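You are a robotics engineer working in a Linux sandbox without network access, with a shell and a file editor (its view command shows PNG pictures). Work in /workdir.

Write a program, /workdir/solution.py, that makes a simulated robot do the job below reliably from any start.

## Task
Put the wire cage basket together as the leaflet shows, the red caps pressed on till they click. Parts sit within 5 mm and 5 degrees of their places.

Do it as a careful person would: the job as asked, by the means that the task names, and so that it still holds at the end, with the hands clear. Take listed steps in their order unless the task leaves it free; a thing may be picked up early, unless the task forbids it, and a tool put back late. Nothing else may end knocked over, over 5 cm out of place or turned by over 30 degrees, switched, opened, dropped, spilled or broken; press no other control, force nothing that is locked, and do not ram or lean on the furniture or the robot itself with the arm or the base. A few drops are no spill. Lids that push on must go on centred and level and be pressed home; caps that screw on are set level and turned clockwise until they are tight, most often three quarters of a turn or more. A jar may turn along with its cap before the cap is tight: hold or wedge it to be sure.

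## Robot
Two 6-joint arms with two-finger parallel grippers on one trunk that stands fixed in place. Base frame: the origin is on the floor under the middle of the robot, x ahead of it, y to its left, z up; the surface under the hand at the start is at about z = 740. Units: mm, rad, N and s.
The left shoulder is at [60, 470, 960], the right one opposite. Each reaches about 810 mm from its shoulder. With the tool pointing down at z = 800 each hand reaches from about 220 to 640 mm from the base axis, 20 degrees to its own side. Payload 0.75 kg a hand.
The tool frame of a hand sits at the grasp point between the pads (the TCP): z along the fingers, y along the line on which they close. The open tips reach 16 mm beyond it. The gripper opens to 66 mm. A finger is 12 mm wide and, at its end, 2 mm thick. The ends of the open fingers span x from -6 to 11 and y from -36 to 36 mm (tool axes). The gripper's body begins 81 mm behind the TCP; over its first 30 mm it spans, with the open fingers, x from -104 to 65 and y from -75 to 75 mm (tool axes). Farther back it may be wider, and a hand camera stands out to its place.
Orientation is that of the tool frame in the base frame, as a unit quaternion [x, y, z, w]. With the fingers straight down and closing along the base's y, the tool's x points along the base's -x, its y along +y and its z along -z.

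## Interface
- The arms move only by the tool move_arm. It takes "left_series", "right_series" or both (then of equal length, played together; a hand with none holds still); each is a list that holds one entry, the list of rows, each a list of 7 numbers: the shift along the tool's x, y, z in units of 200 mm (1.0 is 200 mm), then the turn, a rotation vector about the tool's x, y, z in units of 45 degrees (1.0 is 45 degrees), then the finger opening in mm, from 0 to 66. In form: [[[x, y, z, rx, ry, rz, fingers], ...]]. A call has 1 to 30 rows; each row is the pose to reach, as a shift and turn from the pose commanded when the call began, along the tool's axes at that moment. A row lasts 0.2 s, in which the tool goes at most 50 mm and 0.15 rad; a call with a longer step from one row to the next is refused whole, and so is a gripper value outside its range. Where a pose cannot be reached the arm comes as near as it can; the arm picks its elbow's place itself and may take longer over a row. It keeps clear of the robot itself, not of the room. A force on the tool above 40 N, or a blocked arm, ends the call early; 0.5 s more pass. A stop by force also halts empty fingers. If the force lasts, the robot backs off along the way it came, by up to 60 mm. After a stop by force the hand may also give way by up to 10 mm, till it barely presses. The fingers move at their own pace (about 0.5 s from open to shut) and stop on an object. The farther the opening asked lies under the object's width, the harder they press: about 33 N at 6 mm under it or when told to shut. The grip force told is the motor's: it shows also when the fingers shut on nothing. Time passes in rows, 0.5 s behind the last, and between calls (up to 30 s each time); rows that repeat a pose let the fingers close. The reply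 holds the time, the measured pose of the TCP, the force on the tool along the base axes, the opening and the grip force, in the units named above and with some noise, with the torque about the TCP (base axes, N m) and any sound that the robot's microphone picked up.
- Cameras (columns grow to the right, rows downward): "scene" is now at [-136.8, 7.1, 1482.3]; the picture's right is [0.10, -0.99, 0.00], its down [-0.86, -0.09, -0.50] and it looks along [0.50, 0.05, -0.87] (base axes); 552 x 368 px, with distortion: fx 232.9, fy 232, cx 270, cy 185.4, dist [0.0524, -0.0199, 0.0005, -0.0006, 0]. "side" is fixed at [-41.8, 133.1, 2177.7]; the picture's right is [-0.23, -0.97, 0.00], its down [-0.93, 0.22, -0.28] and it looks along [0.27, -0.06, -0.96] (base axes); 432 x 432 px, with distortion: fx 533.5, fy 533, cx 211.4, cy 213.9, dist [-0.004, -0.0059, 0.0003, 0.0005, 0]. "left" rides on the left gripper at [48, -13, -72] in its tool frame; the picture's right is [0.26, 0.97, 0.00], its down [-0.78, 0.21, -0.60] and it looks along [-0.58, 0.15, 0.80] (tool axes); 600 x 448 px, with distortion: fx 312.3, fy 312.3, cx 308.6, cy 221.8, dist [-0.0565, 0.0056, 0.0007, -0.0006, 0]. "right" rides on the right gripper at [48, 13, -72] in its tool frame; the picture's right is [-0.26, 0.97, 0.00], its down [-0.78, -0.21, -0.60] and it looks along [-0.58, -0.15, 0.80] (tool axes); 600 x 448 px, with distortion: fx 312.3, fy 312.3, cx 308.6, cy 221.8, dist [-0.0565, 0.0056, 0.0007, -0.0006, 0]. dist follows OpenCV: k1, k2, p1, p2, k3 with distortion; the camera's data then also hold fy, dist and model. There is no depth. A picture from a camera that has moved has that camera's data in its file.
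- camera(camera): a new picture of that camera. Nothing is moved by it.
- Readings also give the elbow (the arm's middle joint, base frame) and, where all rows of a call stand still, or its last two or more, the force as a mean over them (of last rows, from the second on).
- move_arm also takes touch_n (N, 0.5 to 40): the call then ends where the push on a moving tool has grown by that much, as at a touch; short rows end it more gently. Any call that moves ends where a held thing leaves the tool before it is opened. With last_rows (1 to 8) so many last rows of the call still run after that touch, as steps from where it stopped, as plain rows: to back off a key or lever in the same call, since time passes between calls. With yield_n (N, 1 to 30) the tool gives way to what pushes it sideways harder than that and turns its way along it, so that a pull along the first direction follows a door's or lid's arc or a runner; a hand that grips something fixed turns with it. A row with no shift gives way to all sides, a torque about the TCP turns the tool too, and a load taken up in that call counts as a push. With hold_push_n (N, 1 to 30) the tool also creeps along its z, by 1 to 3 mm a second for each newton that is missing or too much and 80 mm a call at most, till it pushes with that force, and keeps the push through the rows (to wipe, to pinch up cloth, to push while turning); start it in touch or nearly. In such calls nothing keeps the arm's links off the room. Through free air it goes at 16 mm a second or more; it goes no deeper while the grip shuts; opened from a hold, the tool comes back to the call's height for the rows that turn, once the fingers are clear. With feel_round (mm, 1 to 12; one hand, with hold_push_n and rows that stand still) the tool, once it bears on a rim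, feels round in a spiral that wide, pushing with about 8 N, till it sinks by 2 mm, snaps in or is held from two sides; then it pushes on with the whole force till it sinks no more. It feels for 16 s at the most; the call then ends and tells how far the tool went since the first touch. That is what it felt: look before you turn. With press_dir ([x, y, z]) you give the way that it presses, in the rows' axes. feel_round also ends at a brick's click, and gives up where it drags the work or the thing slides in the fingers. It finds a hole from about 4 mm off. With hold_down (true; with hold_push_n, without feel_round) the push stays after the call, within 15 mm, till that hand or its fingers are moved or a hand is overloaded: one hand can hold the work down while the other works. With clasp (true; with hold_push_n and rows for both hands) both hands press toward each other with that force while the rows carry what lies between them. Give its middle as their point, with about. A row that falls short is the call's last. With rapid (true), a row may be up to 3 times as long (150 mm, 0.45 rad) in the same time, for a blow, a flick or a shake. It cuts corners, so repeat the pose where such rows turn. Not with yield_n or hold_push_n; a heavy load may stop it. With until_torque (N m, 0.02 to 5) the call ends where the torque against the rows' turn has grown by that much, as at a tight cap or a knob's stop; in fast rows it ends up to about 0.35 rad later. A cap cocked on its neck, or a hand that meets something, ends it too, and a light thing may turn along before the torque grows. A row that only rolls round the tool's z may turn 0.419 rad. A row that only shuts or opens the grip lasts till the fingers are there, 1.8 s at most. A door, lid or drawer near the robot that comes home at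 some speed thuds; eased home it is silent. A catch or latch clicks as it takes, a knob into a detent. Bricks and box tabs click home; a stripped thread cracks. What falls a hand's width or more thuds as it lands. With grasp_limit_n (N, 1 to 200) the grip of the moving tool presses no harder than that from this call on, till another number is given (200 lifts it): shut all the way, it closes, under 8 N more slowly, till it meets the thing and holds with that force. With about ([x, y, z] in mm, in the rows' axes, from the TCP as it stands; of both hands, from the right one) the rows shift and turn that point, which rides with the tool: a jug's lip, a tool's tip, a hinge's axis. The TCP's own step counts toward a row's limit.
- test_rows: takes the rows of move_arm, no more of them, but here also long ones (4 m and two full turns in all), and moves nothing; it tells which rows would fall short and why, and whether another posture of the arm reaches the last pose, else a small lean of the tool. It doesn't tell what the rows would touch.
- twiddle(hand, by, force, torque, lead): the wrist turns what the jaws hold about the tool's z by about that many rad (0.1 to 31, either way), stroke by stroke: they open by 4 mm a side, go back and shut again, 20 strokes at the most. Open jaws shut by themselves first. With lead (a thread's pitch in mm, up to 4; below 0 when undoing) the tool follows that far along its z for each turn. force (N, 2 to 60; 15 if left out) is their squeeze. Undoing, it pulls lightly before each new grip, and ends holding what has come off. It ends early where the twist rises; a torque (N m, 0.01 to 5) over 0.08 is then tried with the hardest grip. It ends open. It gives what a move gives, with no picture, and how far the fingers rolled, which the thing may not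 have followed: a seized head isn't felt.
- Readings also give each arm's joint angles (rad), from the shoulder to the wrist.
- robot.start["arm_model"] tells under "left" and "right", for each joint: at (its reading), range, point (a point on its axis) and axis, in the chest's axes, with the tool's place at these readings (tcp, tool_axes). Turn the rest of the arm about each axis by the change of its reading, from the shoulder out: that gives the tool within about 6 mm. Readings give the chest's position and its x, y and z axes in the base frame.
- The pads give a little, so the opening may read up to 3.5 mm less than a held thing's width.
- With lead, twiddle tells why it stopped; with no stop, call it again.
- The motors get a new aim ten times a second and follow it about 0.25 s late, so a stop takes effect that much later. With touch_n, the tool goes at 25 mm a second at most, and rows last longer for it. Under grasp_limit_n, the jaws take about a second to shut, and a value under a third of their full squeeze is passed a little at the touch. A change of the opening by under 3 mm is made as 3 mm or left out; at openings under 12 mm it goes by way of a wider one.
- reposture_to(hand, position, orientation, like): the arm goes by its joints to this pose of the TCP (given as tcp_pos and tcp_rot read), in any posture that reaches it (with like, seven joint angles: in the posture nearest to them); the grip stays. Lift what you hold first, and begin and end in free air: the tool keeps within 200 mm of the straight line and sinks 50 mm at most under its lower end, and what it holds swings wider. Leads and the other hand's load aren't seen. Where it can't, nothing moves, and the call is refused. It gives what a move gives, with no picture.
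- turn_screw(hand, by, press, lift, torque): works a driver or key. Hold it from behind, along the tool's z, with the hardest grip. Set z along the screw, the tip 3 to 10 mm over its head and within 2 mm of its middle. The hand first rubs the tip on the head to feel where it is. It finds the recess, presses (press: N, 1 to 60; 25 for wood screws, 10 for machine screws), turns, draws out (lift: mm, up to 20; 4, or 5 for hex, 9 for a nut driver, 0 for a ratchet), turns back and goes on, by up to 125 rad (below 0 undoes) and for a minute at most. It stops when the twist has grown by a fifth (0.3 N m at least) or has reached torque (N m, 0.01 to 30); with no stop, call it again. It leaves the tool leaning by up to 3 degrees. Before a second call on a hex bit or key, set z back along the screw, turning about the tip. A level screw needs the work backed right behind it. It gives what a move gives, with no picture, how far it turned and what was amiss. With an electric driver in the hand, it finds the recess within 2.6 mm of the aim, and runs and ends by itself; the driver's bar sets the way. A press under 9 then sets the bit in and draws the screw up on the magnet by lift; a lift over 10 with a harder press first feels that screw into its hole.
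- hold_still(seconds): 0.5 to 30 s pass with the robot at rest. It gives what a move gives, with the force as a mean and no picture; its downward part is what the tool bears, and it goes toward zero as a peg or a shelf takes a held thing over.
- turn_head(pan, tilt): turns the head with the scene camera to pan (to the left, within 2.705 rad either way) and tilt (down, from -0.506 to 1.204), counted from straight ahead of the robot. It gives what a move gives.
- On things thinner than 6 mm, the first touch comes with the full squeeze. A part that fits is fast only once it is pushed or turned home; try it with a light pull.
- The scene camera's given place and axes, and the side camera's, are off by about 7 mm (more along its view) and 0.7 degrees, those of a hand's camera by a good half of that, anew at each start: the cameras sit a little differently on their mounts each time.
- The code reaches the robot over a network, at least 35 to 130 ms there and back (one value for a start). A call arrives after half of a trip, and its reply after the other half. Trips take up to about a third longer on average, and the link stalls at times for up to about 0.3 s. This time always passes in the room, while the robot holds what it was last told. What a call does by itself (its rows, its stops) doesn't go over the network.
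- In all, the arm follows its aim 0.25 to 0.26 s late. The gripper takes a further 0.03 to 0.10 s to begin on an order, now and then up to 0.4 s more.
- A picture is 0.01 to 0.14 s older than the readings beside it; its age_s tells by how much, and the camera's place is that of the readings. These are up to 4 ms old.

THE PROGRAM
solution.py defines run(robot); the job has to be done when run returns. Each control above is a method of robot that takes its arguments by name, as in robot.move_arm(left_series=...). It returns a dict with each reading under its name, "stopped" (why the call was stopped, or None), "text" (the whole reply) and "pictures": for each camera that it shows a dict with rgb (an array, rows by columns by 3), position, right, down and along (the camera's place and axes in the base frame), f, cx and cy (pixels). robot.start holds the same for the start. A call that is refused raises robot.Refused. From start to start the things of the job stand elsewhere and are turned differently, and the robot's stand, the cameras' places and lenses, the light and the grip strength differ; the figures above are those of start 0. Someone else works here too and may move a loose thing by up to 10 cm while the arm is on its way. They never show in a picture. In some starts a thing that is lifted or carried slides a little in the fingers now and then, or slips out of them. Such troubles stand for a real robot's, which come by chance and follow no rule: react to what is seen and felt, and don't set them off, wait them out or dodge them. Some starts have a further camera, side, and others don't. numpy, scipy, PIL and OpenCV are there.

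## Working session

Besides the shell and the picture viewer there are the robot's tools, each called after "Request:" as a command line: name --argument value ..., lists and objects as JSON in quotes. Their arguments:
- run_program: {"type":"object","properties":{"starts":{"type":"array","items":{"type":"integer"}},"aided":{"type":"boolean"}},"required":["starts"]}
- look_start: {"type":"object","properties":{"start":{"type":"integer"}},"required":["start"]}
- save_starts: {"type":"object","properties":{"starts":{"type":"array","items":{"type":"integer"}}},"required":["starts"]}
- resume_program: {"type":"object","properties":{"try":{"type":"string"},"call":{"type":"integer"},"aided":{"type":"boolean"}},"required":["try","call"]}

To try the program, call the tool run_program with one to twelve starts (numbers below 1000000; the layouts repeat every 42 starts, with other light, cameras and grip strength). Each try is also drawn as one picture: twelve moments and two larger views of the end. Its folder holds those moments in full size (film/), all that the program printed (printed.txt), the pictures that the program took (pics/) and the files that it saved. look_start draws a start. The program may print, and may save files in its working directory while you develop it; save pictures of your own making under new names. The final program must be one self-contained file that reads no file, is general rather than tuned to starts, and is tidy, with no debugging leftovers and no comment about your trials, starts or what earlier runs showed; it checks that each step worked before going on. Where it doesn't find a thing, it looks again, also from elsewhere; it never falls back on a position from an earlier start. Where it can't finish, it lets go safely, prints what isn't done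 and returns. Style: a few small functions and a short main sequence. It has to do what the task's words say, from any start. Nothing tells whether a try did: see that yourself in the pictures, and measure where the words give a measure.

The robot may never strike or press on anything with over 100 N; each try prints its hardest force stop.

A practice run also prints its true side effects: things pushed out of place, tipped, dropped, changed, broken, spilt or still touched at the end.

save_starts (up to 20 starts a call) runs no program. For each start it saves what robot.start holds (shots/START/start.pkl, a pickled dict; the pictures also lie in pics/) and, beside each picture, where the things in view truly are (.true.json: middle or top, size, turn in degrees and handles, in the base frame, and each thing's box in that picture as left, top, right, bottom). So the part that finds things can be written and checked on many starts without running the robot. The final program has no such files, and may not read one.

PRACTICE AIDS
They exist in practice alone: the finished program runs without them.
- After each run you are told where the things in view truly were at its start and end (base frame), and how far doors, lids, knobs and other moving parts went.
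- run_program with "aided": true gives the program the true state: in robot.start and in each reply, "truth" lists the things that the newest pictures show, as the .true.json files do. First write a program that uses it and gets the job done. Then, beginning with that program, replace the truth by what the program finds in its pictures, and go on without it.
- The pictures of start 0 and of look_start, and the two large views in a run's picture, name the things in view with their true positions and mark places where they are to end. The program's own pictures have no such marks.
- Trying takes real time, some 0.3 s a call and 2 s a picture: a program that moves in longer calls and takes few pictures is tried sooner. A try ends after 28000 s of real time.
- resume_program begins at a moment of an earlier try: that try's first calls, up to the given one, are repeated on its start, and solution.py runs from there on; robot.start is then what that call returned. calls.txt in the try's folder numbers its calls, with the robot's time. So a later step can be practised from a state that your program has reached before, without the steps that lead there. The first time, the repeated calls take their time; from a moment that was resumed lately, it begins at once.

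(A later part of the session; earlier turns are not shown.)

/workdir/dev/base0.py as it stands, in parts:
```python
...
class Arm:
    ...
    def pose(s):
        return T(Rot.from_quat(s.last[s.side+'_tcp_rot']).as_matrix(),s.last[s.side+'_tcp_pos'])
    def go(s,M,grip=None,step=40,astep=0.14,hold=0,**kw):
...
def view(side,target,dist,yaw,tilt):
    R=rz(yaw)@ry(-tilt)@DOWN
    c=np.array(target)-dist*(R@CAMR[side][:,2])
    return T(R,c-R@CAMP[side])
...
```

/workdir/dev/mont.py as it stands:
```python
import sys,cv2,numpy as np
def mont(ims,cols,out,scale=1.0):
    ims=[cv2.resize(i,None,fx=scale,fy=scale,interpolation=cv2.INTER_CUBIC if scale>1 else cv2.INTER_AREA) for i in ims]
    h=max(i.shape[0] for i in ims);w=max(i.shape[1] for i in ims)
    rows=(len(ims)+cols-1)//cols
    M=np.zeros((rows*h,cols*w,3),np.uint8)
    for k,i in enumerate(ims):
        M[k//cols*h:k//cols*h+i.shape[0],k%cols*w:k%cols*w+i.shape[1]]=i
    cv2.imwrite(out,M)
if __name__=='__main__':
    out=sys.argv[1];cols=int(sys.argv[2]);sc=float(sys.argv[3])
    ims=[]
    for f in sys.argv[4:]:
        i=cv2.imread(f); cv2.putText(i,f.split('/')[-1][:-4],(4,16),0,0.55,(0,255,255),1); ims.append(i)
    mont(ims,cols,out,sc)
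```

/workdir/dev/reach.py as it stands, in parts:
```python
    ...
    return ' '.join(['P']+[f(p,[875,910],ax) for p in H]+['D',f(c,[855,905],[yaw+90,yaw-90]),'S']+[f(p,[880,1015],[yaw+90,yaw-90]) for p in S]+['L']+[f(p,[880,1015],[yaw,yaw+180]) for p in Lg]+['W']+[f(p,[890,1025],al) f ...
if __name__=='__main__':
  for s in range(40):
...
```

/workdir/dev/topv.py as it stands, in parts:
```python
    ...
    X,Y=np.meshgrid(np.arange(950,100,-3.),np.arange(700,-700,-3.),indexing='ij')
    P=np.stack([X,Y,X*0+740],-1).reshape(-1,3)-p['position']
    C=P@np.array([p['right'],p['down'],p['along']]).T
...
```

View /workdir/pics/m.png

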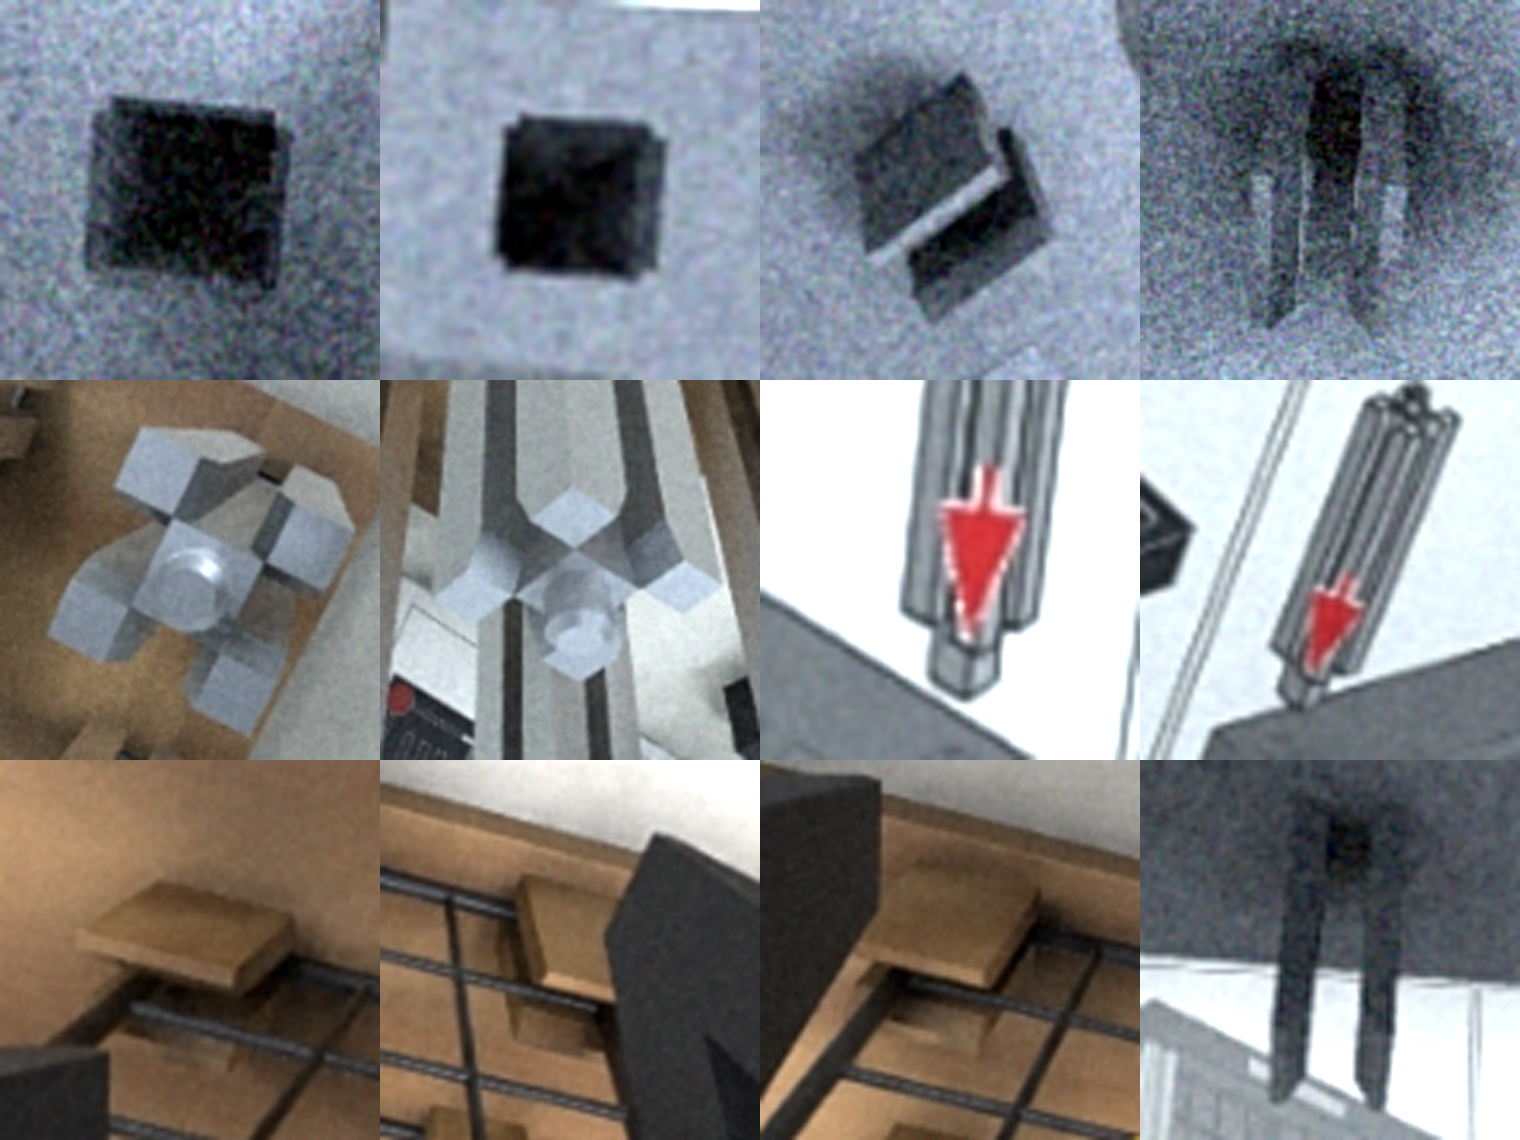

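```bash
mkdir -p /workdir/dev/src; cd /workdir/dev/src
cat > 00_head.py <<'E'
"""Puts the wire cage basket together: posts, divider, short panels, long panels, caps."""
import itertools

import cv2
import numpy as np
from scipy.ndimage import maximum_filter1d
from scipy.spatial import ConvexHull
from scipy.spatial.transform import Rotation

TABLE = 740.0
DEG = np.pi / 180


# ---------------------------------------------------------------- poses (4 x 4 matrices, mm and rad)

def shift(x=0.0, y=0.0, z=0.0):
    pose = np.eye(4)
    pose[:3, 3] = x, y, z
    return pose


def turn(axis, angle):
    i, j = {'x': (1, 2), 'y': (2, 0), 'z': (0, 1)}[axis]
    pose = np.eye(4)
    pose[i, i] = pose[j, j] = np.cos(angle)
    pose[j, i], pose[i, j] = np.sin(angle), -np.sin(angle)
    return pose


def make_pose(axes, place):
    pose = shift(*place)
    pose[:3, :3] = axes
    return pose


def inverse(pose):
    return make_pose(pose[:3, :3].T, -pose[:3, 3] @ pose[:3, :3])


def from_step(step):
    return make_pose(cv2.Rodrigues(np.array(step[3:], float))[0], step[:3])


def to_step(pose):
    return np.r_[pose[:3, 3], Rotation.from_matrix(pose[:3, :3]).as_rotvec()]


def apply(pose, points):
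    return np.asarray(points) @ pose[:3, :3].T + pose[:3, 3]


def unit(vectors):
    return vectors / (np.linalg.norm(vectors, axis=-1, keepdims=True) + 1e-12)


def twists(pose):
    """The base-frame motions (v, w) that go with shifts along and turns about a pose's own axes."""
    axes = pose[:3, :3]
    return np.block([[axes, np.cross(pose[:3, 3], axes.T).T], [np.zeros((3, 3)), axes]])

E
cat > 10_kin.py <<'E'

# ---------------------------------------------------------------- arm kinematics

UPPER_ARM, FOREARM, HAND = np.hypot(300, 60), 300.0, 199.8
CRANK = np.arctan2(60, 300)
JOINT_AXES = 'zyyzyz'


def joint_frames(shoulder, q):
    """The frames of the six joints, and last the tool's."""
    frames, pose = [], shift(*shoulder)
    for axis, angle, length in zip(JOINT_AXES, q + [0, CRANK, -CRANK, 0, 0, 0], (0, UPPER_ARM, FOREARM, 0, 0, HAND)):
        frames.append(pose @ turn(axis, angle))
        pose = frames[-1] @ shift(z=length)
    return frames + [pose]


def joints_for(shoulder, tool):
    """The joint angles that reach a tool pose, elbow up; out of reach, those of the stretched arm."""
    wrist = tool[:3, 3] - HAND * tool[:3, 2] - shoulder
    bend = np.arccos(np.clip((wrist @ wrist - UPPER_ARM ** 2 - FOREARM ** 2) / (2 * UPPER_ARM * FOREARM), -1, 1))
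    heading = np.arctan2(wrist[1], wrist[0])
    lean = (np.arctan2(np.hypot(*wrist[:2]), wrist[2])
            - np.arctan2(FOREARM * np.sin(bend), UPPER_ARM + FOREARM * np.cos(bend)))
    rest = (turn('z', heading) @ turn('y', lean + bend)).T @ tool
    return np.array([heading, lean - CRANK, bend + CRANK, np.arctan2(rest[1, 2], rest[0, 2]),
                     np.arccos(np.clip(rest[2, 2], -1, 1)), np.arctan2(rest[2, 1], -rest[2, 0])])

E
cat > 20_shape.py <<'E'

# ---------------------------------------------------------------- shapes of the things

ANY, BLACK, DARKER, LIGHTER, RED, WIRE = range(6)   # how the inside of an outline differs from its background


def rectangle(x0, x1, y0, y1, z):
    return np.array([[x0, y0, z], [x1, y0, z], [x1, y1, z], [x0, y1, z]], float)


def circle(radius, z, corners=24):
    angles = np.arange(corners) * 2 * np.pi / corners
    return np.c_[radius * np.cos(angles), radius * np.sin(angles), np.full(corners, z)]


class Shape:
    """Edges to look for and convex solids that hide what lies behind them, in a thing's own frame.

    An edge is a row: its two ends, a vector across each face that meets there, its tone and its radius.
    """

    def __init__(self):
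        self.edges, self.solids = np.zeros((0, 14)), []

    def _add(self, a, b, across, other_across, tone, radius=0.0):
        self.edges = np.r_[self.edges, np.c_[a, b, across, other_across, np.tile([tone, radius], (len(a), 1))]]

    def solid(self, *rings, tone=ANY):
        corners = np.concatenate(rings)
        middle = corners.mean(0)
        planes = np.unique(ConvexHull(corners).equations.round(5), axis=0)
        self.solids.append((planes, middle, np.linalg.norm(corners - middle, axis=1).max()))
        if tone is None:
            return self
        mids = [(ring + np.roll(ring, -1, 0)) / 2 for ring in rings]
        mids = [2 * mids[0].mean(0) - mids[0], *mids, 2 * mids[-1].mean(0) - mids[-1]]
        for k, ring in enumerate(rings):
            self._add(ring, np.roll(ring, -1, 0), mids[k] - mids[k + 1], mids[k + 2] - mids[k + 1], tone)
        for low, high in zip(rings, rings[1:]):
            mid = (low + high) / 2
            self._add(low, high, np.roll(mid, 1, 0) - mid, np.roll(mid, -1, 0) - mid, tone)
        return self

    def box(self, x0, x1, y0, y1, z0, z1, tone=ANY):
        return self.solid(rectangle(x0, x1, y0, y1, z0), rectangle(x0, x1, y0, y1, z1), tone=tone)

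    def patch(self, ring, tone):
        across = 2 * ring.mean(0) - ring - np.roll(ring, -1, 0)
        self._add(ring, np.roll(ring, -1, 0), across, across, tone)

    def wire(self, a, b, radius):
        self._add([a], [b], np.zeros((1, 3)), np.zeros((1, 3)), WIRE, radius)

E
cat > 30_view.py <<'E'

# ---------------------------------------------------------------- pictures

class View:
    """One picture with its lens."""

    def __init__(self, picture):
        self.image = cv2.GaussianBlur(picture['rgb'].astype(np.float32), (0, 0), 0.7)
        self.size = np.array(self.image.shape[1::-1])
        self.focal = np.array([picture['f'], picture.get('fy', picture['f'])])
        self.centre = np.array([picture['cx'], picture['cy']])
        self.dist = picture.get('dist', np.zeros(5))
        axes = np.array([picture['right'], picture['down'], picture['along']]).T
        self.told = make_pose(Rotation.from_matrix(axes).as_matrix(), picture['position'])
        self.grain = max(0.4, np.median(np.abs(np.diff(self.image.mean(2), axis=1))))

    def project(self, points):
        """Pixels of points given in the camera's frame."""
        x, y = np.moveaxis(points[..., :2] / np.maximum(points[..., 2:], 1), -1, 0)
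        k1, k2, p1, p2, k3 = self.dist
        r2 = np.minimum(x * x + y * y, 3)
        scale = 1 + r2 * (k1 + r2 * (k2 + r2 * k3)) + 2 * p1 * y + 2 * p2 * x
        return np.stack([x * scale + p2 * r2, y * scale + p1 * r2], -1) * self.focal + self.centre

    def shows(self, pixels, margin=4):
        return np.all((pixels > margin) & (pixels < self.size - 1 - margin), axis=-1)

    def colours(self, pixels):
        return cv2.remap(self.image, pixels.astype(np.float32), None, cv2.INTER_LINEAR, borderMode=cv2.BORDER_REPLICATE)


def edge_samples(view, shape, pose):
    """Points along the edges that a shape may show, given its pose in the camera's frame."""
    a, b = apply(pose, shape.edges[:, :3]), apply(pose, shape.edges[:, 3:6])
    for near, far in ((a, b), (b, a)):
        cut = (near[:, 2] < 15) & (far[:, 2] > 15)
        near[cut] += (far - near)[cut] * (15 - near[cut, 2:]) / (far - near)[cut, 2:]
    length = np.linalg.norm(view.project(a) - view.project(b), axis=1) * (a[:, 2] > 14)
    count = np.ceil(np.minimum(length, 2000) / 7).astype(int)
    edge = np.repeat(np.arange(len(a)), count)
    share = (np.arange(len(edge)) - np.repeat(np.cumsum(count) - count, count) + 0.5) / count[edge]
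    share = share * a[edge, 2] / (share * a[edge, 2] + (1 - share) * b[edge, 2])
    point = a[edge] + share[:, None] * (b - a)[edge]
    pixel = view.project(point)
    normal = unit(view.project(point + 0.1 * unit(b - a)[edge]) - pixel)[:, ::-1] * [-1, 1]
    first, second = (np.sum((view.project(point + shape.edges[edge, k:k + 3] @ pose[:3, :3].T / 100) - pixel)
                            * normal, axis=1) * 100 for k in (6, 9))
    normal *= np.where(first + second > 0, -1, 1)[:, None]
    tone, radius = shape.edges[edge, 12:].T
    outline = (first * second >= 0) | (np.minimum(abs(first), abs(second)) < 0.3)
    sharp = np.sum(unit(shape.edges[:, 6:9]) * unit(shape.edges[:, 9:12]), axis=1)[edge] > -0.9
    half_width = radius * view.focal[0] / point[:, 2]
    clear = np.where(outline, np.maximum(abs(first), abs(second)) > 2.5 * sharp,
                     sharp & (np.minimum(abs(first), abs(second)) > 3))
    keep = np.where(tone == WIRE, half_width > 0.45, clear) & view.shows(pixel)
    return select(dict(edge=edge, share=share, point=point, pixel=pixel, normal=normal, half_width=half_width,
                       tone=np.where(outline, tone, ANY), weight=np.minimum(1, length[edge] / 7)), keep)


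def select(samples, keep):
    return {key: values[keep] for key, values in samples.items()}


def hidden(points, shape, pose, grow=-0.15):
    """Which points (camera frame) lie behind a shape's solids."""
    result = np.zeros(len(points), bool)
    eye, rays = inverse(pose)[:3, 3], points @ pose[:3, :3]
    directions = unit(rays)
    for planes, middle, radius in shape.solids:
        offset = middle - eye
        near = np.flatnonzero(offset @ offset - np.maximum(directions @ offset, 0) ** 2 < (radius + 2 * abs(grow)) ** 2)
        if len(near):
            rate = rays[near] @ planes[:, :3].T + 1e-9
            meet = -(planes[:, :3] @ eye + planes[:, 3] - grow) / rate
            enter, leave = np.where(rate < 0, meet, 0).max(1), np.where(rate > 0, meet, 1).min(1)
            result[near[np.maximum(enter, 0) < np.minimum(leave, 1)]] = True
    return result


def edge_response(view, samples, reach):
    """How much the picture looks like each sample's edge, pixel by pixel along the sample's normal."""
    half = np.clip(samples['half_width'], 1.2, 14)
    pad = int(half.max()) + 2
    steps = np.arange(-reach - pad, reach + pad + 1)
    line = samples['pixel'][:, None] + steps[:, None] * samples['normal'][:, None]
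    along = samples['normal'][:, None, ::-1] * [-1, 1]
    slope = np.gradient(sum(view.colours(line + k * along) for k in (-2.4, -0.8, 0.8, 2.4)) / 4, axis=1)
    grey, tone = slope.mean(2), samples['tone'][:, None]
    columns = np.arange(len(steps), dtype=np.float32)
    rows = np.repeat(np.arange(len(grey), dtype=np.float32)[:, None], len(steps), 1)
    rise, fall = (cv2.remap(np.maximum(side * grey, 0), (columns + side * half[:, None]).astype(np.float32), rows,
                            cv2.INTER_CUBIC).clip(0) for side in (1, -1))
    response = np.select([tone == BLACK, tone == DARKER, tone == LIGHTER, tone == RED, tone == WIRE],
                         [grey / 2, grey * 1.5, -grey * 1.5, slope @ np.float32([-0.6, 0.3, 0.3]), np.sqrt(rise * fall) / 1.5],
                         np.hypot(grey, 0.3 * (slope[..., 0] - slope[..., 2])))
    return response[:, pad:-pad] / view.grain


def nearest_edges(response):
    """For each pixel along each normal: the offset of the nearest clear edge, and how sure that edge is."""
    left, right = np.roll(response, 1, 1), np.roll(response, -1, 1)
    peak = (response > left) & (response >= right) & (response > np.maximum(2, 0.35 * maximum_filter1d(response, 9)))
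    peak[:, [0, -1]] = False
    columns, last = np.arange(response.shape[1]), response.shape[1] - 1
    before = np.maximum.accumulate(np.where(peak, columns, -999), axis=1)
    after = np.minimum.accumulate(np.where(peak, columns, 999)[:, ::-1], axis=1)[:, ::-1]
    nearest = np.where(columns - before <= after - columns, before, after).clip(0, last)
    offset = columns - last / 2 + 0.5 * (right - left) / np.where(peak, 2 * response - left - right, 1e9)
    sure = peak * response ** 2 / (response ** 2 + 12)
    return np.take_along_axis(offset, nearest, 1), np.take_along_axis(sure, nearest, 1)

E
cat > 40_filter.py <<'E'

# ---------------------------------------------------------------- what is known, and how well

class Belief:
    """A Kalman filter over small corrections to every pose in the room, the arms' and cameras' included."""

    def __init__(self):
        self.mean, self.cov = np.zeros(0), np.zeros((0, 0))
        self.random = np.random.default_rng(0)

    def add(self, spread):
        slots = np.arange(len(spread)) + len(self.mean)
        self.mean, self.cov = np.pad(self.mean, (0, len(spread))), np.pad(self.cov, (0, len(spread)))
        self.fade(slots, 0, spread)
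        return slots

    def fade(self, slots, keep, spread):
        """Keeps only a share of what is known about some corrections, and adds new doubt."""
        self.mean[slots] *= keep
        self.cov[:, slots] *= keep
        self.cov[slots] *= np.reshape(keep, (-1, 1))
        self.cov[slots, slots] += np.square(spread)

    def visible(self, view, camera, things, screens):
        """The edge samples that a camera should see, with the pixels that each moves per unit of each correction."""
        eye, eye_motion = camera.locate()
        batches, placed = [], []
        for number, thing in enumerate(things):
            pose, motion = thing.locate()
            pose = inverse(eye) @ pose
            shape = thing.kind.shape_from(np.linalg.norm(pose[:3, 3]) / view.focal[0])
            batch = edge_samples(view, shape, pose)
            point, normal = batch['point'], batch['normal']
            pull = np.c_[normal, -np.sum(normal * point[:, :2], 1) / point[:, 2]] * view.focal[0] / point[:, 2:]
            batch['rate'] = np.c_[pull, np.cross(point, pull)] @ (twists(inverse(eye)) @ (motion - eye_motion))
            batch['thing'] = np.full(len(point), number)
            batches.append(batch)
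            placed.append((shape, pose, -0.15))
        samples = {key: np.concatenate([batch[key] for batch in batches]) for key in batches[0]}
        placed += [(shape, inverse(eye) @ pose, grow) for shape, pose, grow in screens]
        return select(samples, ~np.any([hidden(samples['point'], *entry) for entry in placed], axis=0))

    def observe(self, view, camera, things, screens):
        """Fits the things' edges to a picture. Gives, for each thing, its samples in view and the share that fit."""
        values, vectors = np.linalg.eigh(self.cov)
        root, prior = vectors * np.sqrt(values.clip(0)), self.mean.copy()
        place = np.zeros(len(prior))
        for stage in range(3):
            samples = self.visible(view, camera, things, screens)
            if len(samples['edge']) < 8:
                self.mean = prior
                return {thing: (0, 0.0) for thing in things}
            rate = samples['rate'] @ root
            doubt = np.linalg.norm(rate, axis=1).max() * (1, 0.25, 0)[stage]
            edges = nearest_edges(edge_response(view, samples, int(min(5 + 3 * doubt, 70))))
            place, fit, weight = self._match(samples, rate, edges, place, (1, 0.25, 0)[stage] * (doubt > 1))
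            self.mean = prior + root @ place
        self.cov = root @ np.linalg.solve(np.eye(len(prior)) + rate.T @ (rate * weight[:, None]), root.T)
        self.last = samples, edges, fit, weight  # DEV
        seen = np.bincount(samples['thing'], samples['weight'], len(things))
        found = np.bincount(samples['thing'], samples['weight'] * fit, len(things))
        return {thing: (seen[k], found[k] / max(seen[k], 1)) for k, thing in enumerate(things)}

    def _match(self, samples, rate, edges, start, scatter):
        """Draws many guesses to the picture's nearest edges and keeps the one that fits best."""
        group = samples['thing'] * 1000 + samples['edge']
        crowd = np.bincount(group)[group]
        noise2 = 0.4 ** 2 + (70 / samples['point'][:, 2]) ** 2
        trust = samples['weight'] / noise2 / (1 + crowd / 3)
        values, basis = np.linalg.eigh(rate.T @ (rate * trust[:, None]))
        basis = basis[:, values >= min(0.02, values[-1])]
        gain, origin = rate @ basis, start @ basis
        guesses = origin + scatter * self.random.normal(size=(120 if scatter else 1, len(origin)))
        guesses[0] = origin
        offset, sure = edges
        reach = offset.shape[1] // 2
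        for width, kept in ((5, 120), (4, 120), (3, 60), (2, 30), (1.5, 12), (1, 6), (0.8, 3), (0.8, 1))[0 if scatter else 4:]:
            moved = (guesses - origin) @ gain.T
            at = np.arange(len(gain)), np.rint(moved + reach).astype(int).clip(0, 2 * reach)
            fit = sure[at] * np.exp(-0.5 * (offset[at] - moved) ** 2 / (width ** 2 + noise2))
            best = np.argsort(0.5 * np.sum(guesses ** 2, 1) - fit @ (samples['weight'] / np.sqrt(1 + crowd / 8)))[:kept]
            fit, aims = fit[best], offset[at][best] + gain @ origin
            guesses = np.array([np.linalg.solve(np.eye(len(origin)) + (gain.T * weight) @ gain, (weight * aim) @ gain)
                                for weight, aim in zip(fit * trust, aims)])
        return start + basis @ (guesses[0] - origin), fit[0], fit[0] * trust


def doubt_of(mm, degrees):
    return np.r_[np.broadcast_to(mm, 3), np.broadcast_to(degrees, 3) * DEG]


class Frame:
    """A pose on a parent frame (or in the room), with a correction that the belief keeps."""

    def __init__(self, belief, parent, local, doubt, kind=None):
        self.belief, self.parent, self.local, self.kind = belief, parent, local, kind
        self.slots = belief.add(doubt)

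    @property
    def pose(self):
        return (self.parent.pose if self.parent else np.eye(4)) @ self.on_parent

    @property
    def on_parent(self):
        return self.local @ from_step(self.belief.mean[self.slots])

    def locate(self):
        """The pose, and its motion per unit of each of the belief's corrections."""
        pose, motion = self.parent.locate() if self.parent else (np.eye(4), np.zeros((6, len(self.belief.mean))))
        pose = pose @ self.on_parent
        motion[:, self.slots] += twists(pose)
        return pose, motion

    def put(self, parent, local, doubt):
        self.parent, self.local = parent, local
        self.belief.fade(self.slots, 0, doubt)

    def loosen(self, doubt):
        self.belief.fade(self.slots, 1, doubt)

E
cd ..; cat > geo.py <<'E'
import glob,pickle,sys,time
for f in ('00_head','10_kin','20_shape','30_view','40_filter'): exec(open(f'/workdir/dev/src/{f}.py').read())
sys.path.insert(0,'/workdir/dev')
from mont import mont
np.set_printoptions(suppress=True,linewidth=200,precision=2)
class K:
    def __init__(s,shape,name=''): s.shape=shape;s.name=name
    def shape_from(s,d): return s.shape
def overlay(view,samples,fit=None,sc=1,gamma=0.7):
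    im=(255*(view.image[:,:,::-1]/255).clip(0,1)**gamma).astype('u1')
    im=cv2.resize(im,None,fx=sc,fy=sc,interpolation=cv2.INTER_CUBIC)
    for k,(p,n) in enumerate(zip(samples['pixel'],samples['normal'])):
        t=n[::-1]*[-1,1]*1.2
        c=(255,255,0) if fit is None else (0,255,0) if fit[k]>0.3 else (0,0,255)
        cv2.line(im,tuple((((p-t+.5)*sc-.5)*16).astype(int)),tuple((((p+t+.5)*sc-.5)*16).astype(int)),c,1,cv2.LINE_AA,4)
    return im
def rectify(view,pose,xr,yr,res=0.25,plane='xy',off=0):
    X,Y=np.meshgrid(np.arange(*xr,res),np.arange(yr[1],yr[0],-res))
    P=np.stack([X,Y,X*0+off] if plane=='xy' else [X,X*0+off,Y],-1)
    px=view.project(apply(pose,P))
    return view.colours(px)[:,:,::-1]*view.shows(px)[...,None]
def grid(im,xr,yr,res,st=20):
    im=np.ascontiguousarray(im.clip(0,255).astype('u1'))
    for x in range(int(np.ceil(xr[0]/st)*st),xr[1],st):
        cv2.putText(im,str(x),(int((x-xr[0])/res),10),0,.35,(0,255,255))
        for y in range(int(np.ceil(yr[0]/st)*st),yr[1],st):
            cv2.circle(im,(int((x-xr[0])/res),int((yr[1]-y)/res)),1,(0,255,255),-1);cv2.putText(im,str(y),(0,int((yr[1]-y)/res)),0,.35,(0,255,255))
    return im
def truth(D):
    o={}
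    for n,c,l,r,q in D:
        tr=r['truth'];tr=tr['things'] if isinstance(tr,dict) else tr
        for t in tr: o[(t['name'],tuple(t['centre']))]=t
    return list(o.values())
def tpose(t,z=None): return shift(*t['centre'][:2],t['foot_top_z'][0] if z is None else z)@turn('z',t['yaw']*DEG)
def tool(l,c): return make_pose(Rotation.from_quat(l[c+'_tcp_rot']).as_matrix(),l[c+'_tcp_pos'])
E
cat > f1.py <<'E'
from geo import *
# rough triangulation of finger corners from hand-read pixels (montage scale .85)
D=pickle.load(open('../runs/007_start0/log.pkl','rb'))
n,c,l,r,q=[d for d in D if d[0]=='finger' and d[1]=='right'][0]
v=View(r['pictures'][c]);M=inverse(tool(l,c))@v.told
from scipy.optimize import least_squares
O={'tip_in_low':[(-1,66,184,171),(-1,36,217,163),(-1,6,252,154),(1,66,341,133)],
'tip_top_in':[(-1,66,175,151),(-1,36,209,142),(-1,6,246,133),(1,66,339,109),(1,36,299,119),(1,6,261,128)],
'win_tip':[(-1,66,164,190),(-1,36,203,181),(-1,6,244,171),(1,66,360,146),(1,36,316,158)],
'win_low':[(-1,66,126,378),(-1,36,176,373),(-1,6,234,367),(1,66,464,337),(1,36,389,346)],
}
names=list(O)
def res(x):
    C=inverse(M@from_step(x[:6]));o=[x[:6]/doubt_of(3,.3)]
    for k,nm in enumerate(names):
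        for s,w,a,b in O[nm]:
            p=np.array([x[6+2*k],s*w/2,x[7+2*k]])
            o.append(v.project(apply(C,p))-np.array([a,b])/.85)
    o.append([(x[7]-16)*3,(x[6]+x[8])*3])
    return np.concatenate(o)
s=least_squares(res,np.r_[np.zeros(6),-6,16,6,16,0,5,-5,-50.]);print(s.x[:3],s.x[3:6]/DEG,s.x[6:],np.abs(s.fun).max())
C=M@from_step(s.x[:6]);print(C[:3,3])
def back(s,w,a,b,dy=0):
    p=least_squares(lambda x:v.project(apply(inverse(C),np.array([x[0],s*(w/2+dy),x[1]])))-np.array([a,b])/.85,[0,-20.]).x;return p
for a,b in[(196,375),(203,262),(105,225),(80,227),(60,242),(50,265),(57,292),(70,310),(60,350),(160,180)]: print((a,b),back(-1,36,a,b))
def tri(obs): 
    s=least_squares(lambda x:np.concatenate([v.project(apply(inverse(C),np.array([x[0],s*(w/2+x[1]),x[2]])))-np.array([a,b])/.85 for s,w,a,b in obs]),[20,10,-40.]);return s.x,np.abs(s.fun).max()
print(tri([(-1,6,42,316),(1,6,449,255)]),tri([(-1,6,75,220),(1,6,398,151)]))
E
python3 f1.py
```

```text
[ 0.88  5.67 -1.73] [0.18 0.48 1.15] [ -4.52  16.06   4.55  17.27   1.27  -5.48  -6.73 -58.29] 23.64106579665747
[ 44.78  12.34 -77.01]
(196, 375) [-13.78 -56.23]
(203, 262) [ -7.85 -30.81]
(105, 225) [ 23.75 -47.66]
(80, 227) [ 26.9  -51.18]
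(60, 242) [ 27.9  -54.79]
(50, 265) [ 27.17 -57.77]
(57, 292) [ 24.47 -59.65]
(70, 310) [ 21.65 -60.37]
(60, 350) [ 20.21 -64.46]
(160, 180) [ 18.09 -27.61]
(array([ 18.53,  23.06, -59.27]), np.float64(6.095074462188336)) (array([ 22.54,  23.99, -43.72]), np.float64(4.819144782934643))
```

```bash
cd /workdir/dev; python3 - <<'E'
s=open('f1.py').read()
s=s.replace("p=np.array([x[6+2*k],s*w/2,x[7+2*k]])","p=np.array([x[6+2*k],s*(w/2*x[18]+x[14+k]),x[7+2*k]])").replace("-5,-50.])","-5,-50.,0,0,0,0,1])").replace("(x[6]+x[8])*3]","(x[6]+x[8])*3,(x[18]-1)*1000]")
open('f1.py','w').write(s)
E
python3 f1.py
```

```text
[ 2.32  4.9  -1.82] [0.   0.17 0.4 ] [ -4.23  16.05   4.25  18.73  -1.85   0.24 -20.97 -52.77  -0.44   0.09   1.9    7.29   1.  ] 2.349859310782165
[ 45.07  13.91 -76.62]
(196, 375) [-17.08 -55.04]
(203, 262) [-10.15 -28.74]
(105, 225) [ 22.89 -46.37]
(80, 227) [ 26.16 -50.02]
(60, 242) [ 27.18 -53.78]
(50, 265) [ 26.4  -56.86]
(57, 292) [ 23.53 -58.81]
(70, 310) [ 20.55 -59.55]
(60, 350) [ 18.99 -63.81]
(160, 180) [ 17.17 -25.78]
(array([ 15.81,  26.09, -56.95]), np.float64(1.9478965985856576)) (array([ 20.71,  26.6 , -40.32]), np.float64(2.0992278581658184))
```

```bash
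cd /workdir/dev; cat >> geo.py <<'E'
class GKind:
    def __init__(s,b,fn,params,name=''):
        s.b=b;s.fn=fn;s.names=list(params);s.v0=np.array([params[k][0] for k in params],float);s.sd=np.array([params[k][1] for k in params],float);s.slots=b.add(s.sd);s.name=name
        e0=s.build(s.v0).edges;s.d=np.array([(s.build(s.v0+0.01*e).edges-e0)[:,:6]/0.01 for e in np.eye(len(s.v0))]);s.key=None
    def build(s,v): return s.fn(**dict(zip(s.names,v)))
    def shape_from(s,d):
        v=s.v0+s.b.mean[s.slots]
        if s.key!=v.tobytes(): s.key=v.tobytes();s.sh=s.build(v)
        return s.sh
    def again(s,f=0.5): s.v0=s.v0+s.b.mean[s.slots];s.b.fade(s.slots,0,s.sd*f)
    def __repr__(s): return ' '.join(f'{n}={v:.2f}({e:.2f})' for n,v,e in zip(s.names,s.v0+s.b.mean[s.slots],np.sqrt(s.b.cov[s.slots,s.slots])))
class GBelief(Belief):
    def visible(s,view,camera,things,screens):
        S=super().visible(view,camera,things,screens);eye=camera.pose
        p,n=S['point'],S['normal'];pull=np.c_[n,-np.sum(n*p[:,:2],1)/p[:,2]]*view.focal[0]/p[:,2:]
        for k,t in enumerate(things):
            if isinstance(t.kind,GKind):
                m=np.flatnonzero(S['thing']==k);R=(inverse(eye)@t.pose)[:3,:3];d=t.kind.d[:,S['edge'][m]];sh=S['share'][m][:,None]
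                S['rate'][np.ix_(m,t.kind.slots)]+=np.sum((d[...,:3]*(1-sh)+d[...,3:]*sh)*(pull[m]@R),-1).T
        return S
E
cat > f2.py <<'E'
from geo import *
b=GBelief();W=[66]
def fingers(lo,hi,zlo,zhi,th,blo,bhi,ylo,yhi,olo,ohi,oy,oy2):
    s=Shape()
    for side in(-1,1):
        tip=np.array([[lo,0,zlo],[hi,0,zhi],[hi,th,zhi],[lo,th,zlo]])
        base=np.array([[blo,ylo,-50],[bhi,yhi,-20],[ohi,oy,-20],[olo,oy2,-50]])
        s.solid(*[(r+[0,W[0]/2,0])*[1,side,1] for r in(tip,base)],tone=BLACK)
        s.edges=np.delete(s.edges,np.arange(-8,-4),0)
        s.solid(*[(np.array([[x,y,z] for x,z in((10,-32),(21,-37),(25,-44),(26,-52),(24,-80),(10,-80))])+[0,W[0]/2,0])*[1,side,1] for y in(4,29)],tone=None)
    return s
G=GKind(b,fingers,dict(lo=(-4.5,1),hi=(4.5,1),zlo=(16,.01),zhi=(16,1),th=(2,.5),blo=(-21,3),bhi=(14,2),ylo=(6,3),yhi=(4,2),olo=(-21,2),ohi=(14,3),oy=(14,5),oy2=(20,5)))
hand=Frame(b,None,np.eye(4),np.zeros(6),G);cam=Frame(b,None,np.eye(4),np.zeros(6))
for it in range(3):
  ims=[];E=[]
  for st in(0,6,10):
    D=pickle.load(open(f'../runs/007_start{st}/log.pkl','rb'))
    for n,c,l,r,q in D:
        if n!='finger':continue
        v=View(r['pictures'][c]);W[0]=l[c+'_grip_width'];G.key=None
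        if W[0]>60: cam.put(None,inverse(tool(l,c))@v.told,doubt_of((3,3,5),.4))
        o=b.observe(v,cam,[hand],[])
        if W[0]<10 and it==2: print(st,c,b.mean[cam.slots[:3]],b.mean[cam.slots[3:]]/DEG,cam.pose[:3,3],o[hand])
        if st==0: ims.append(overlay(v,b.last[0],b.last[2]))
  print(G);G.again()
mont(ims,3,'../pics/m.png',0.8)
E
time python3 f2.py
```

```text
lo=-3.78(0.59) hi=6.25(0.59) zlo=16.00(0.01) zhi=16.07(0.38) th=1.63(0.19) blo=-27.34(0.70) bhi=17.34(0.60) ylo=6.51(0.15) yhi=1.55(0.23) olo=-21.04(1.93) ohi=13.31(0.60) oy=17.79(0.41) oy2=19.70(1.42)
lo=-3.55(0.33) hi=6.51(0.32) zlo=16.00(0.00) zhi=16.08(0.31) th=1.57(0.16) blo=-27.20(0.50) bhi=17.60(0.35) ylo=6.54(0.14) yhi=1.55(0.19) olo=-21.02(0.97) ohi=13.53(0.36) oy=17.84(0.40) oy2=19.81(0.81)
0 left [2.66 6.63 9.2 ] [-0.33  0.58  0.03] [ 39.78  -7.13 -69.36] (np.float64(111.55778326492484), np.float64(0.9260295632504663))
0 right [ 2.48  4.53 -5.61] [-0.13 -0.01  0.42] [ 47.5   14.71 -79.44] (np.float64(46.3337079437341), np.float64(0.7817957054646839))
6 left [-1.15  0.67  2.19] [ 0.07  0.44 -0.09] [ 47.54 -12.96 -71.29] (np.float64(83.41629366516389), np.float64(0.8469571306940128))
6 right [ 4.    2.23 -0.45] [-0.09  0.01 -0.34] [ 46.03  15.82 -74.28] (np.float64(50.373225080716374), np.float64(0.7838902326419998))
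10 left [-6.02  4.82  5.19] [-0.44  0.04 -0.06] [ 41.07 -16.91 -70.75] (np.float64(48.450648365980385), np.float64(0.7737801626859291))
10 right [0.45 1.45 0.47] [-0.1   0.01  0.12] [ 46.85  12.86 -72.93] (np.float64(82.38786220605448), np.float64(0.835406784846716))
lo=-3.32(0.33) hi=6.75(0.32) zlo=16.00(0.00) zhi=16.08(0.31) th=1.52(0.16) blo=-26.94(0.50) bhi=17.80(0.35) ylo=6.53(0.14) yhi=1.54(0.19) olo=-21.01(0.97) ohi=13.75(0.36) oy=17.86(0.40) oy2=19.95(0.81)
real	0m1.857s
user	0m1.913s
sys	0m0.140s
```

View /workdir/pics/m.png

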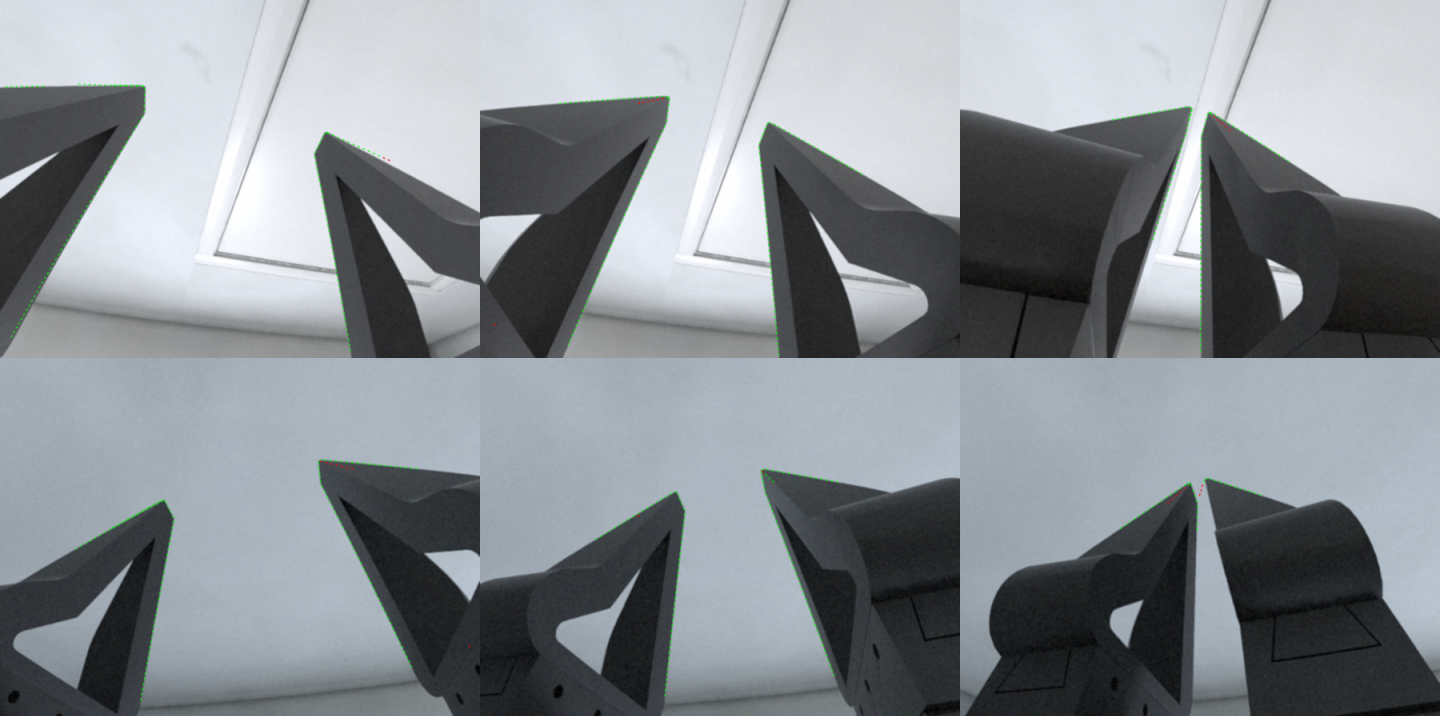

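```bash
cd /workdir/dev; cat >> f2.py <<'E'
E=[]
for st in range(40):
    s=pickle.load(open(f'../shots/{st}/start.pkl','rb'))
    for c in('left','right'):
        v=View(s['pictures'][c]);W[0]=s[c+'_grip_width'];G.key=None
        G.b.fade(G.slots,0,0*G.sd)
        cam.put(None,inverse(tool(s,c))@v.told,doubt_of((4,4,6),.4));o=b.observe(v,cam,[hand],[])
        E.append(np.r_[b.mean[cam.slots]/doubt_of(1,1),cam.pose[:3,3]-cam.local[:3,3],cam.pose[:3,3],o[hand][1]])
E=np.array(E);E=E[E[:,-1]>0.5];print(len(E),E.mean(0),E.std(0),sep='\n')
E
python3 f2.py | tail -3
cat > d1.py <<'E'
from geo import *
b=GBelief()
def fingers(w):
    s=Shape()
    for side in(-1,1):
        tip=np.array([[-3.3,0,16],[6.8,0,16],[6.8,1.6,16],[-3.3,1.6,16]])
        base=np.array([[-31,6.5,-62],[18,1.5,-20],[20,30,-50],[-31,30,-62]])
        s.solid(*[(r+[0,w/2,0])*[1,side,1] for r in(tip,base)],tone=None)
        s.solid(*[(np.array([[x,y,z] for x,z in((10,-32),(21,-37),(25,-44),(26,-52),(24,-80),(-20,-80))])+[0,w/2,0])*[1,side,1] for y in(4,29)],tone=None)
    return s
def deck(H,hx,hy,hw,c0,c1,ci,co,ct,cz,s0,sp,sw,sl,sz):
    s=Shape().box(-150,150,-110,110,0,H,BLACK)
    for a,c in itertools.product((-1,1),repeat=2):
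        s.patch(rectangle(a*hx-hw,a*hx+hw,c*hy-hw,c*hy+hw,H),DARKER)
        s.solid(*[rectangle(x,co,c0,c1,z)*[a,c,1] for x,z in((ci,H),(ci,cz),(ct,68))],tone=DARKER)
    for a in(-1,1):
        for k in range(3): s.patch(rectangle(s0+k*sp-sw,s0+k*sp+sw,-sl,sl,H+sz)*[a,1,1],LIGHTER)
    return s
if __name__=='__main__':
  G=GKind(b,deck,dict(H=(30,1),hx=(130,1),hy=(90,1),hw=(9,.5),c0=(48,2),c1=(72,2),ci=(3.5,.5),co=(8,.5),ct=(7.5,.3),cz=(60,1),s0=(48,3),sp=(22,1),sw=(6,1),sl=(55,4),sz=(0.3,.3)))
  dk=Frame(b,None,np.eye(4),np.zeros(6),G);hand=Frame(b,None,np.eye(4),np.zeros(6));cam=Frame(b,hand,np.eye(4),np.zeros(6))
  MO={(0,'left'):[2.66,6.63,9.2,-.33,.58,.03],(0,'right'):[2.48,4.53,-5.61,-.13,0,.42],(6,'left'):[-1.15,.67,2.19,.07,.44,-.09],(6,'right'):[4,2.23,-.45,-.09,0,-.34],(10,'left'):[-6.02,4.82,5.19,-.44,.04,-.06],(10,'right'):[.45,1.45,.47,-.1,0,.12]}
  for it in range(3):
    ims=[];R=[];OUT=[]
    for st in(0,6,10):
      D=pickle.load(open(f'../runs/007_start{st}/log.pkl','rb'))
      dk.local=tpose([t for t in truth(D) if 'deck' in t['name']][0])
      for n,c,l,r,q in D:
        if n!='deck':continue
        v=View(r['pictures'][c]);T=tool(l,c)
        hand.put(None,T,doubt_of(8,2.5));cam.local=inverse(T)@v.told@from_step(MO[st,c]*doubt_of(1,1))
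        t0=time.time();o=b.observe(v,cam,[dk],[(fingers(66),T,1)]);dt=time.time()-t0
        e=b.mean[hand.slots]/doubt_of(1,1)
        if it==2 and st==0: print(st,c,q,e,'%d %.2f %.2fs'%(*o[dk],dt))
        OUT.append((st,c,T,hand.pose,b.cov[np.ix_(hand.slots,hand.slots)],o[dk],q))
        ims.append(overlay(v,b.last[0],b.last[2]))
        if st==0: R.append(rectify(v,inverse(cam.pose)@dk.pose,(-160,160),(-120,120),0.4,off=30))
    print(G);G.again()
  pickle.dump(OUT,open('poses.pkl','wb'))
  mont([grid(np.median(R,0)*4,(-160,160),(-120,120),0.4)]+[cv2.resize(i,(800,600)) for i in ims[3::20]],2,'../pics/m.png',0.9)
E
python3 d1.py
```

```text
80
[  0.01   1.79  -0.43  -0.01  -0.01   0.03  -1.32   0.2   -1.42  46.88   0.2  -73.19   0.65]
[ 2.51  2.17  4.57  0.11  0.12  0.19  2.96  2.52  4.05  2.94 13.41  4.    0.07]
H=32.94(0.09) hx=127.99(0.04) hy=88.06(0.04) hw=8.15(0.02) c0=56.05(0.07) c1=81.22(0.04) ci=3.59(0.05) co=7.94(0.03) ct=7.47(0.09) cz=57.85(0.23) s0=44.98(0.03) sp=24.99(0.02) sw=5.66(0.01) sl=59.84(0.03) sz=0.98(0.05)
H=33.62(0.10) hx=127.99(0.04) hy=88.07(0.04) hw=8.16(0.02) c0=59.11(0.04) c1=81.19(0.04) ci=3.54(0.05) co=8.22(0.03) ct=7.15(0.09) cz=56.93(0.28) s0=45.00(0.03) sp=25.00(0.02) sw=5.66(0.01) sl=59.86(0.03) sz=0.88(0.04)
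0 left [ 0.64  0.18  1.74  0.32  0.72 -1.97] [ 1.08  5.42 -6.78 -1.89  0.24 -0.1 ] 395 0.79 0.05s
0 left [ 1.2   0.49  1.13 -0.57  1.39 -1.14] [-2.3   2.87 -6.03 -0.55 -1.57  0.38] 392 0.71 0.06s
0 left [ 0.67  0.36  1.11  0.2   1.57 -0.18] [ 0.97 -6.77 -6.14  0.78 -2.08  0.66] 355 0.73 0.05s
0 left [ 1.06  0.31  1.17 -0.25  1.54 -0.07] [-2.35 -6.03 -6.66  0.94 -1.41  0.52] 349 0.65 0.04s
0 left [ 1.23  0.52  1.09 -0.5   1.54 -0.02] [-1.96 -2.72 -6.01  1.55 -1.2   0.59] 351 0.61 0.05s
0 left [0.61 0.36 1.22 0.43 1.45 0.76] [ 6.83 -6.59 -6.    2.33 -0.71  0.68] 388 0.70 0.04s
0 left [0.78 0.29 1.24 0.27 1.37 1.31] [10.19 -6.73 -6.3   2.01  0.34  0.38] 376 0.66 0.05s
0 left [ 1.43  0.04  1.9  -0.62  1.01  1.56] [ 5.71 -8.52 -6.77  1.3   1.05 -0.09] 385 0.63 0.05s
0 left [0.92 0.17 1.57 0.12 0.97 1.73] [10.44 -4.79 -6.41  1.78  0.94 -0.06] 391 0.61 0.05s
0 left [0.81 0.51 0.81 0.24 1.58 1.92] [ 9.19 -0.47 -6.6   1.67  1.76  0.71] 348 0.69 0.05s
0 right [ 0.57  0.09  1.85  0.47  0.69 -2.03] [ 0.43  0.14  1.97 -1.52  0.16 -4.25] 393 0.58 0.05s
0 right [ 1.15  0.7   0.83 -0.49  1.53 -0.96] [ 3.07 -3.76 -4.55  0.88  2.01 -2.58] 383 0.59 0.05s
0 right [ 0.89  0.64  0.95 -0.09  1.39 -0.89] [ 2.21 -3.05 -2.24  0.8   2.01 -3.03] 388 0.62 0.05s
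0 right [ 0.49  0.41  1.19  0.41  1.5  -0.56] [ 2.34 -0.57  0.11  1.34  2.15 -2.72] 372 0.61 0.05s
0 right [ 1.13  0.48  1.34 -0.5   1.14 -0.46] [ 1.03 -4.91 -3.49  1.53  1.06 -3.35] 353 0.57 0.05s
0 right [ 0.69  0.02  1.99  0.45  0.7  -0.16] [ 2.84  0.41  0.2   0.87  1.24 -4.25] 423 0.51 0.05s
0 right [ 0.99  0.05  1.57 -0.13  1.24  0.09] [-0.99 -2.99 -3.36  1.98  0.59 -3.39] 322 0.55 0.04s
0 right [0.76 0.39 1.07 0.17 1.56 0.17] [ 0.13 -0.95 -1.62  2.49  0.66 -2.61] 350 0.65 0.05s
0 right [ 1.04  0.26  1.45 -0.15  1.2   0.57] [-1.56 -1.97 -2.39  1.95 -0.44 -3.45] 385 0.55 0.05s
0 right [0.94 0.56 1.12 0.02 1.28 1.09] [-0.51 -0.34 -1.23  1.61 -1.39 -3.17] 430 0.52 0.06s
H=33.84(0.10) hx=127.99(0.04) hy=88.06(0.04) hw=8.17(0.02) c0=59.15(0.04) c1=81.17(0.04) ci=3.50(0.05) co=8.27(0.03) ct=6.95(0.09) cz=56.64(0.34) s0=45.01(0.03) sp=25.00(0.02) sw=5.66(0.01) sl=59.87(0.03) sz=0.84(0.04)
```

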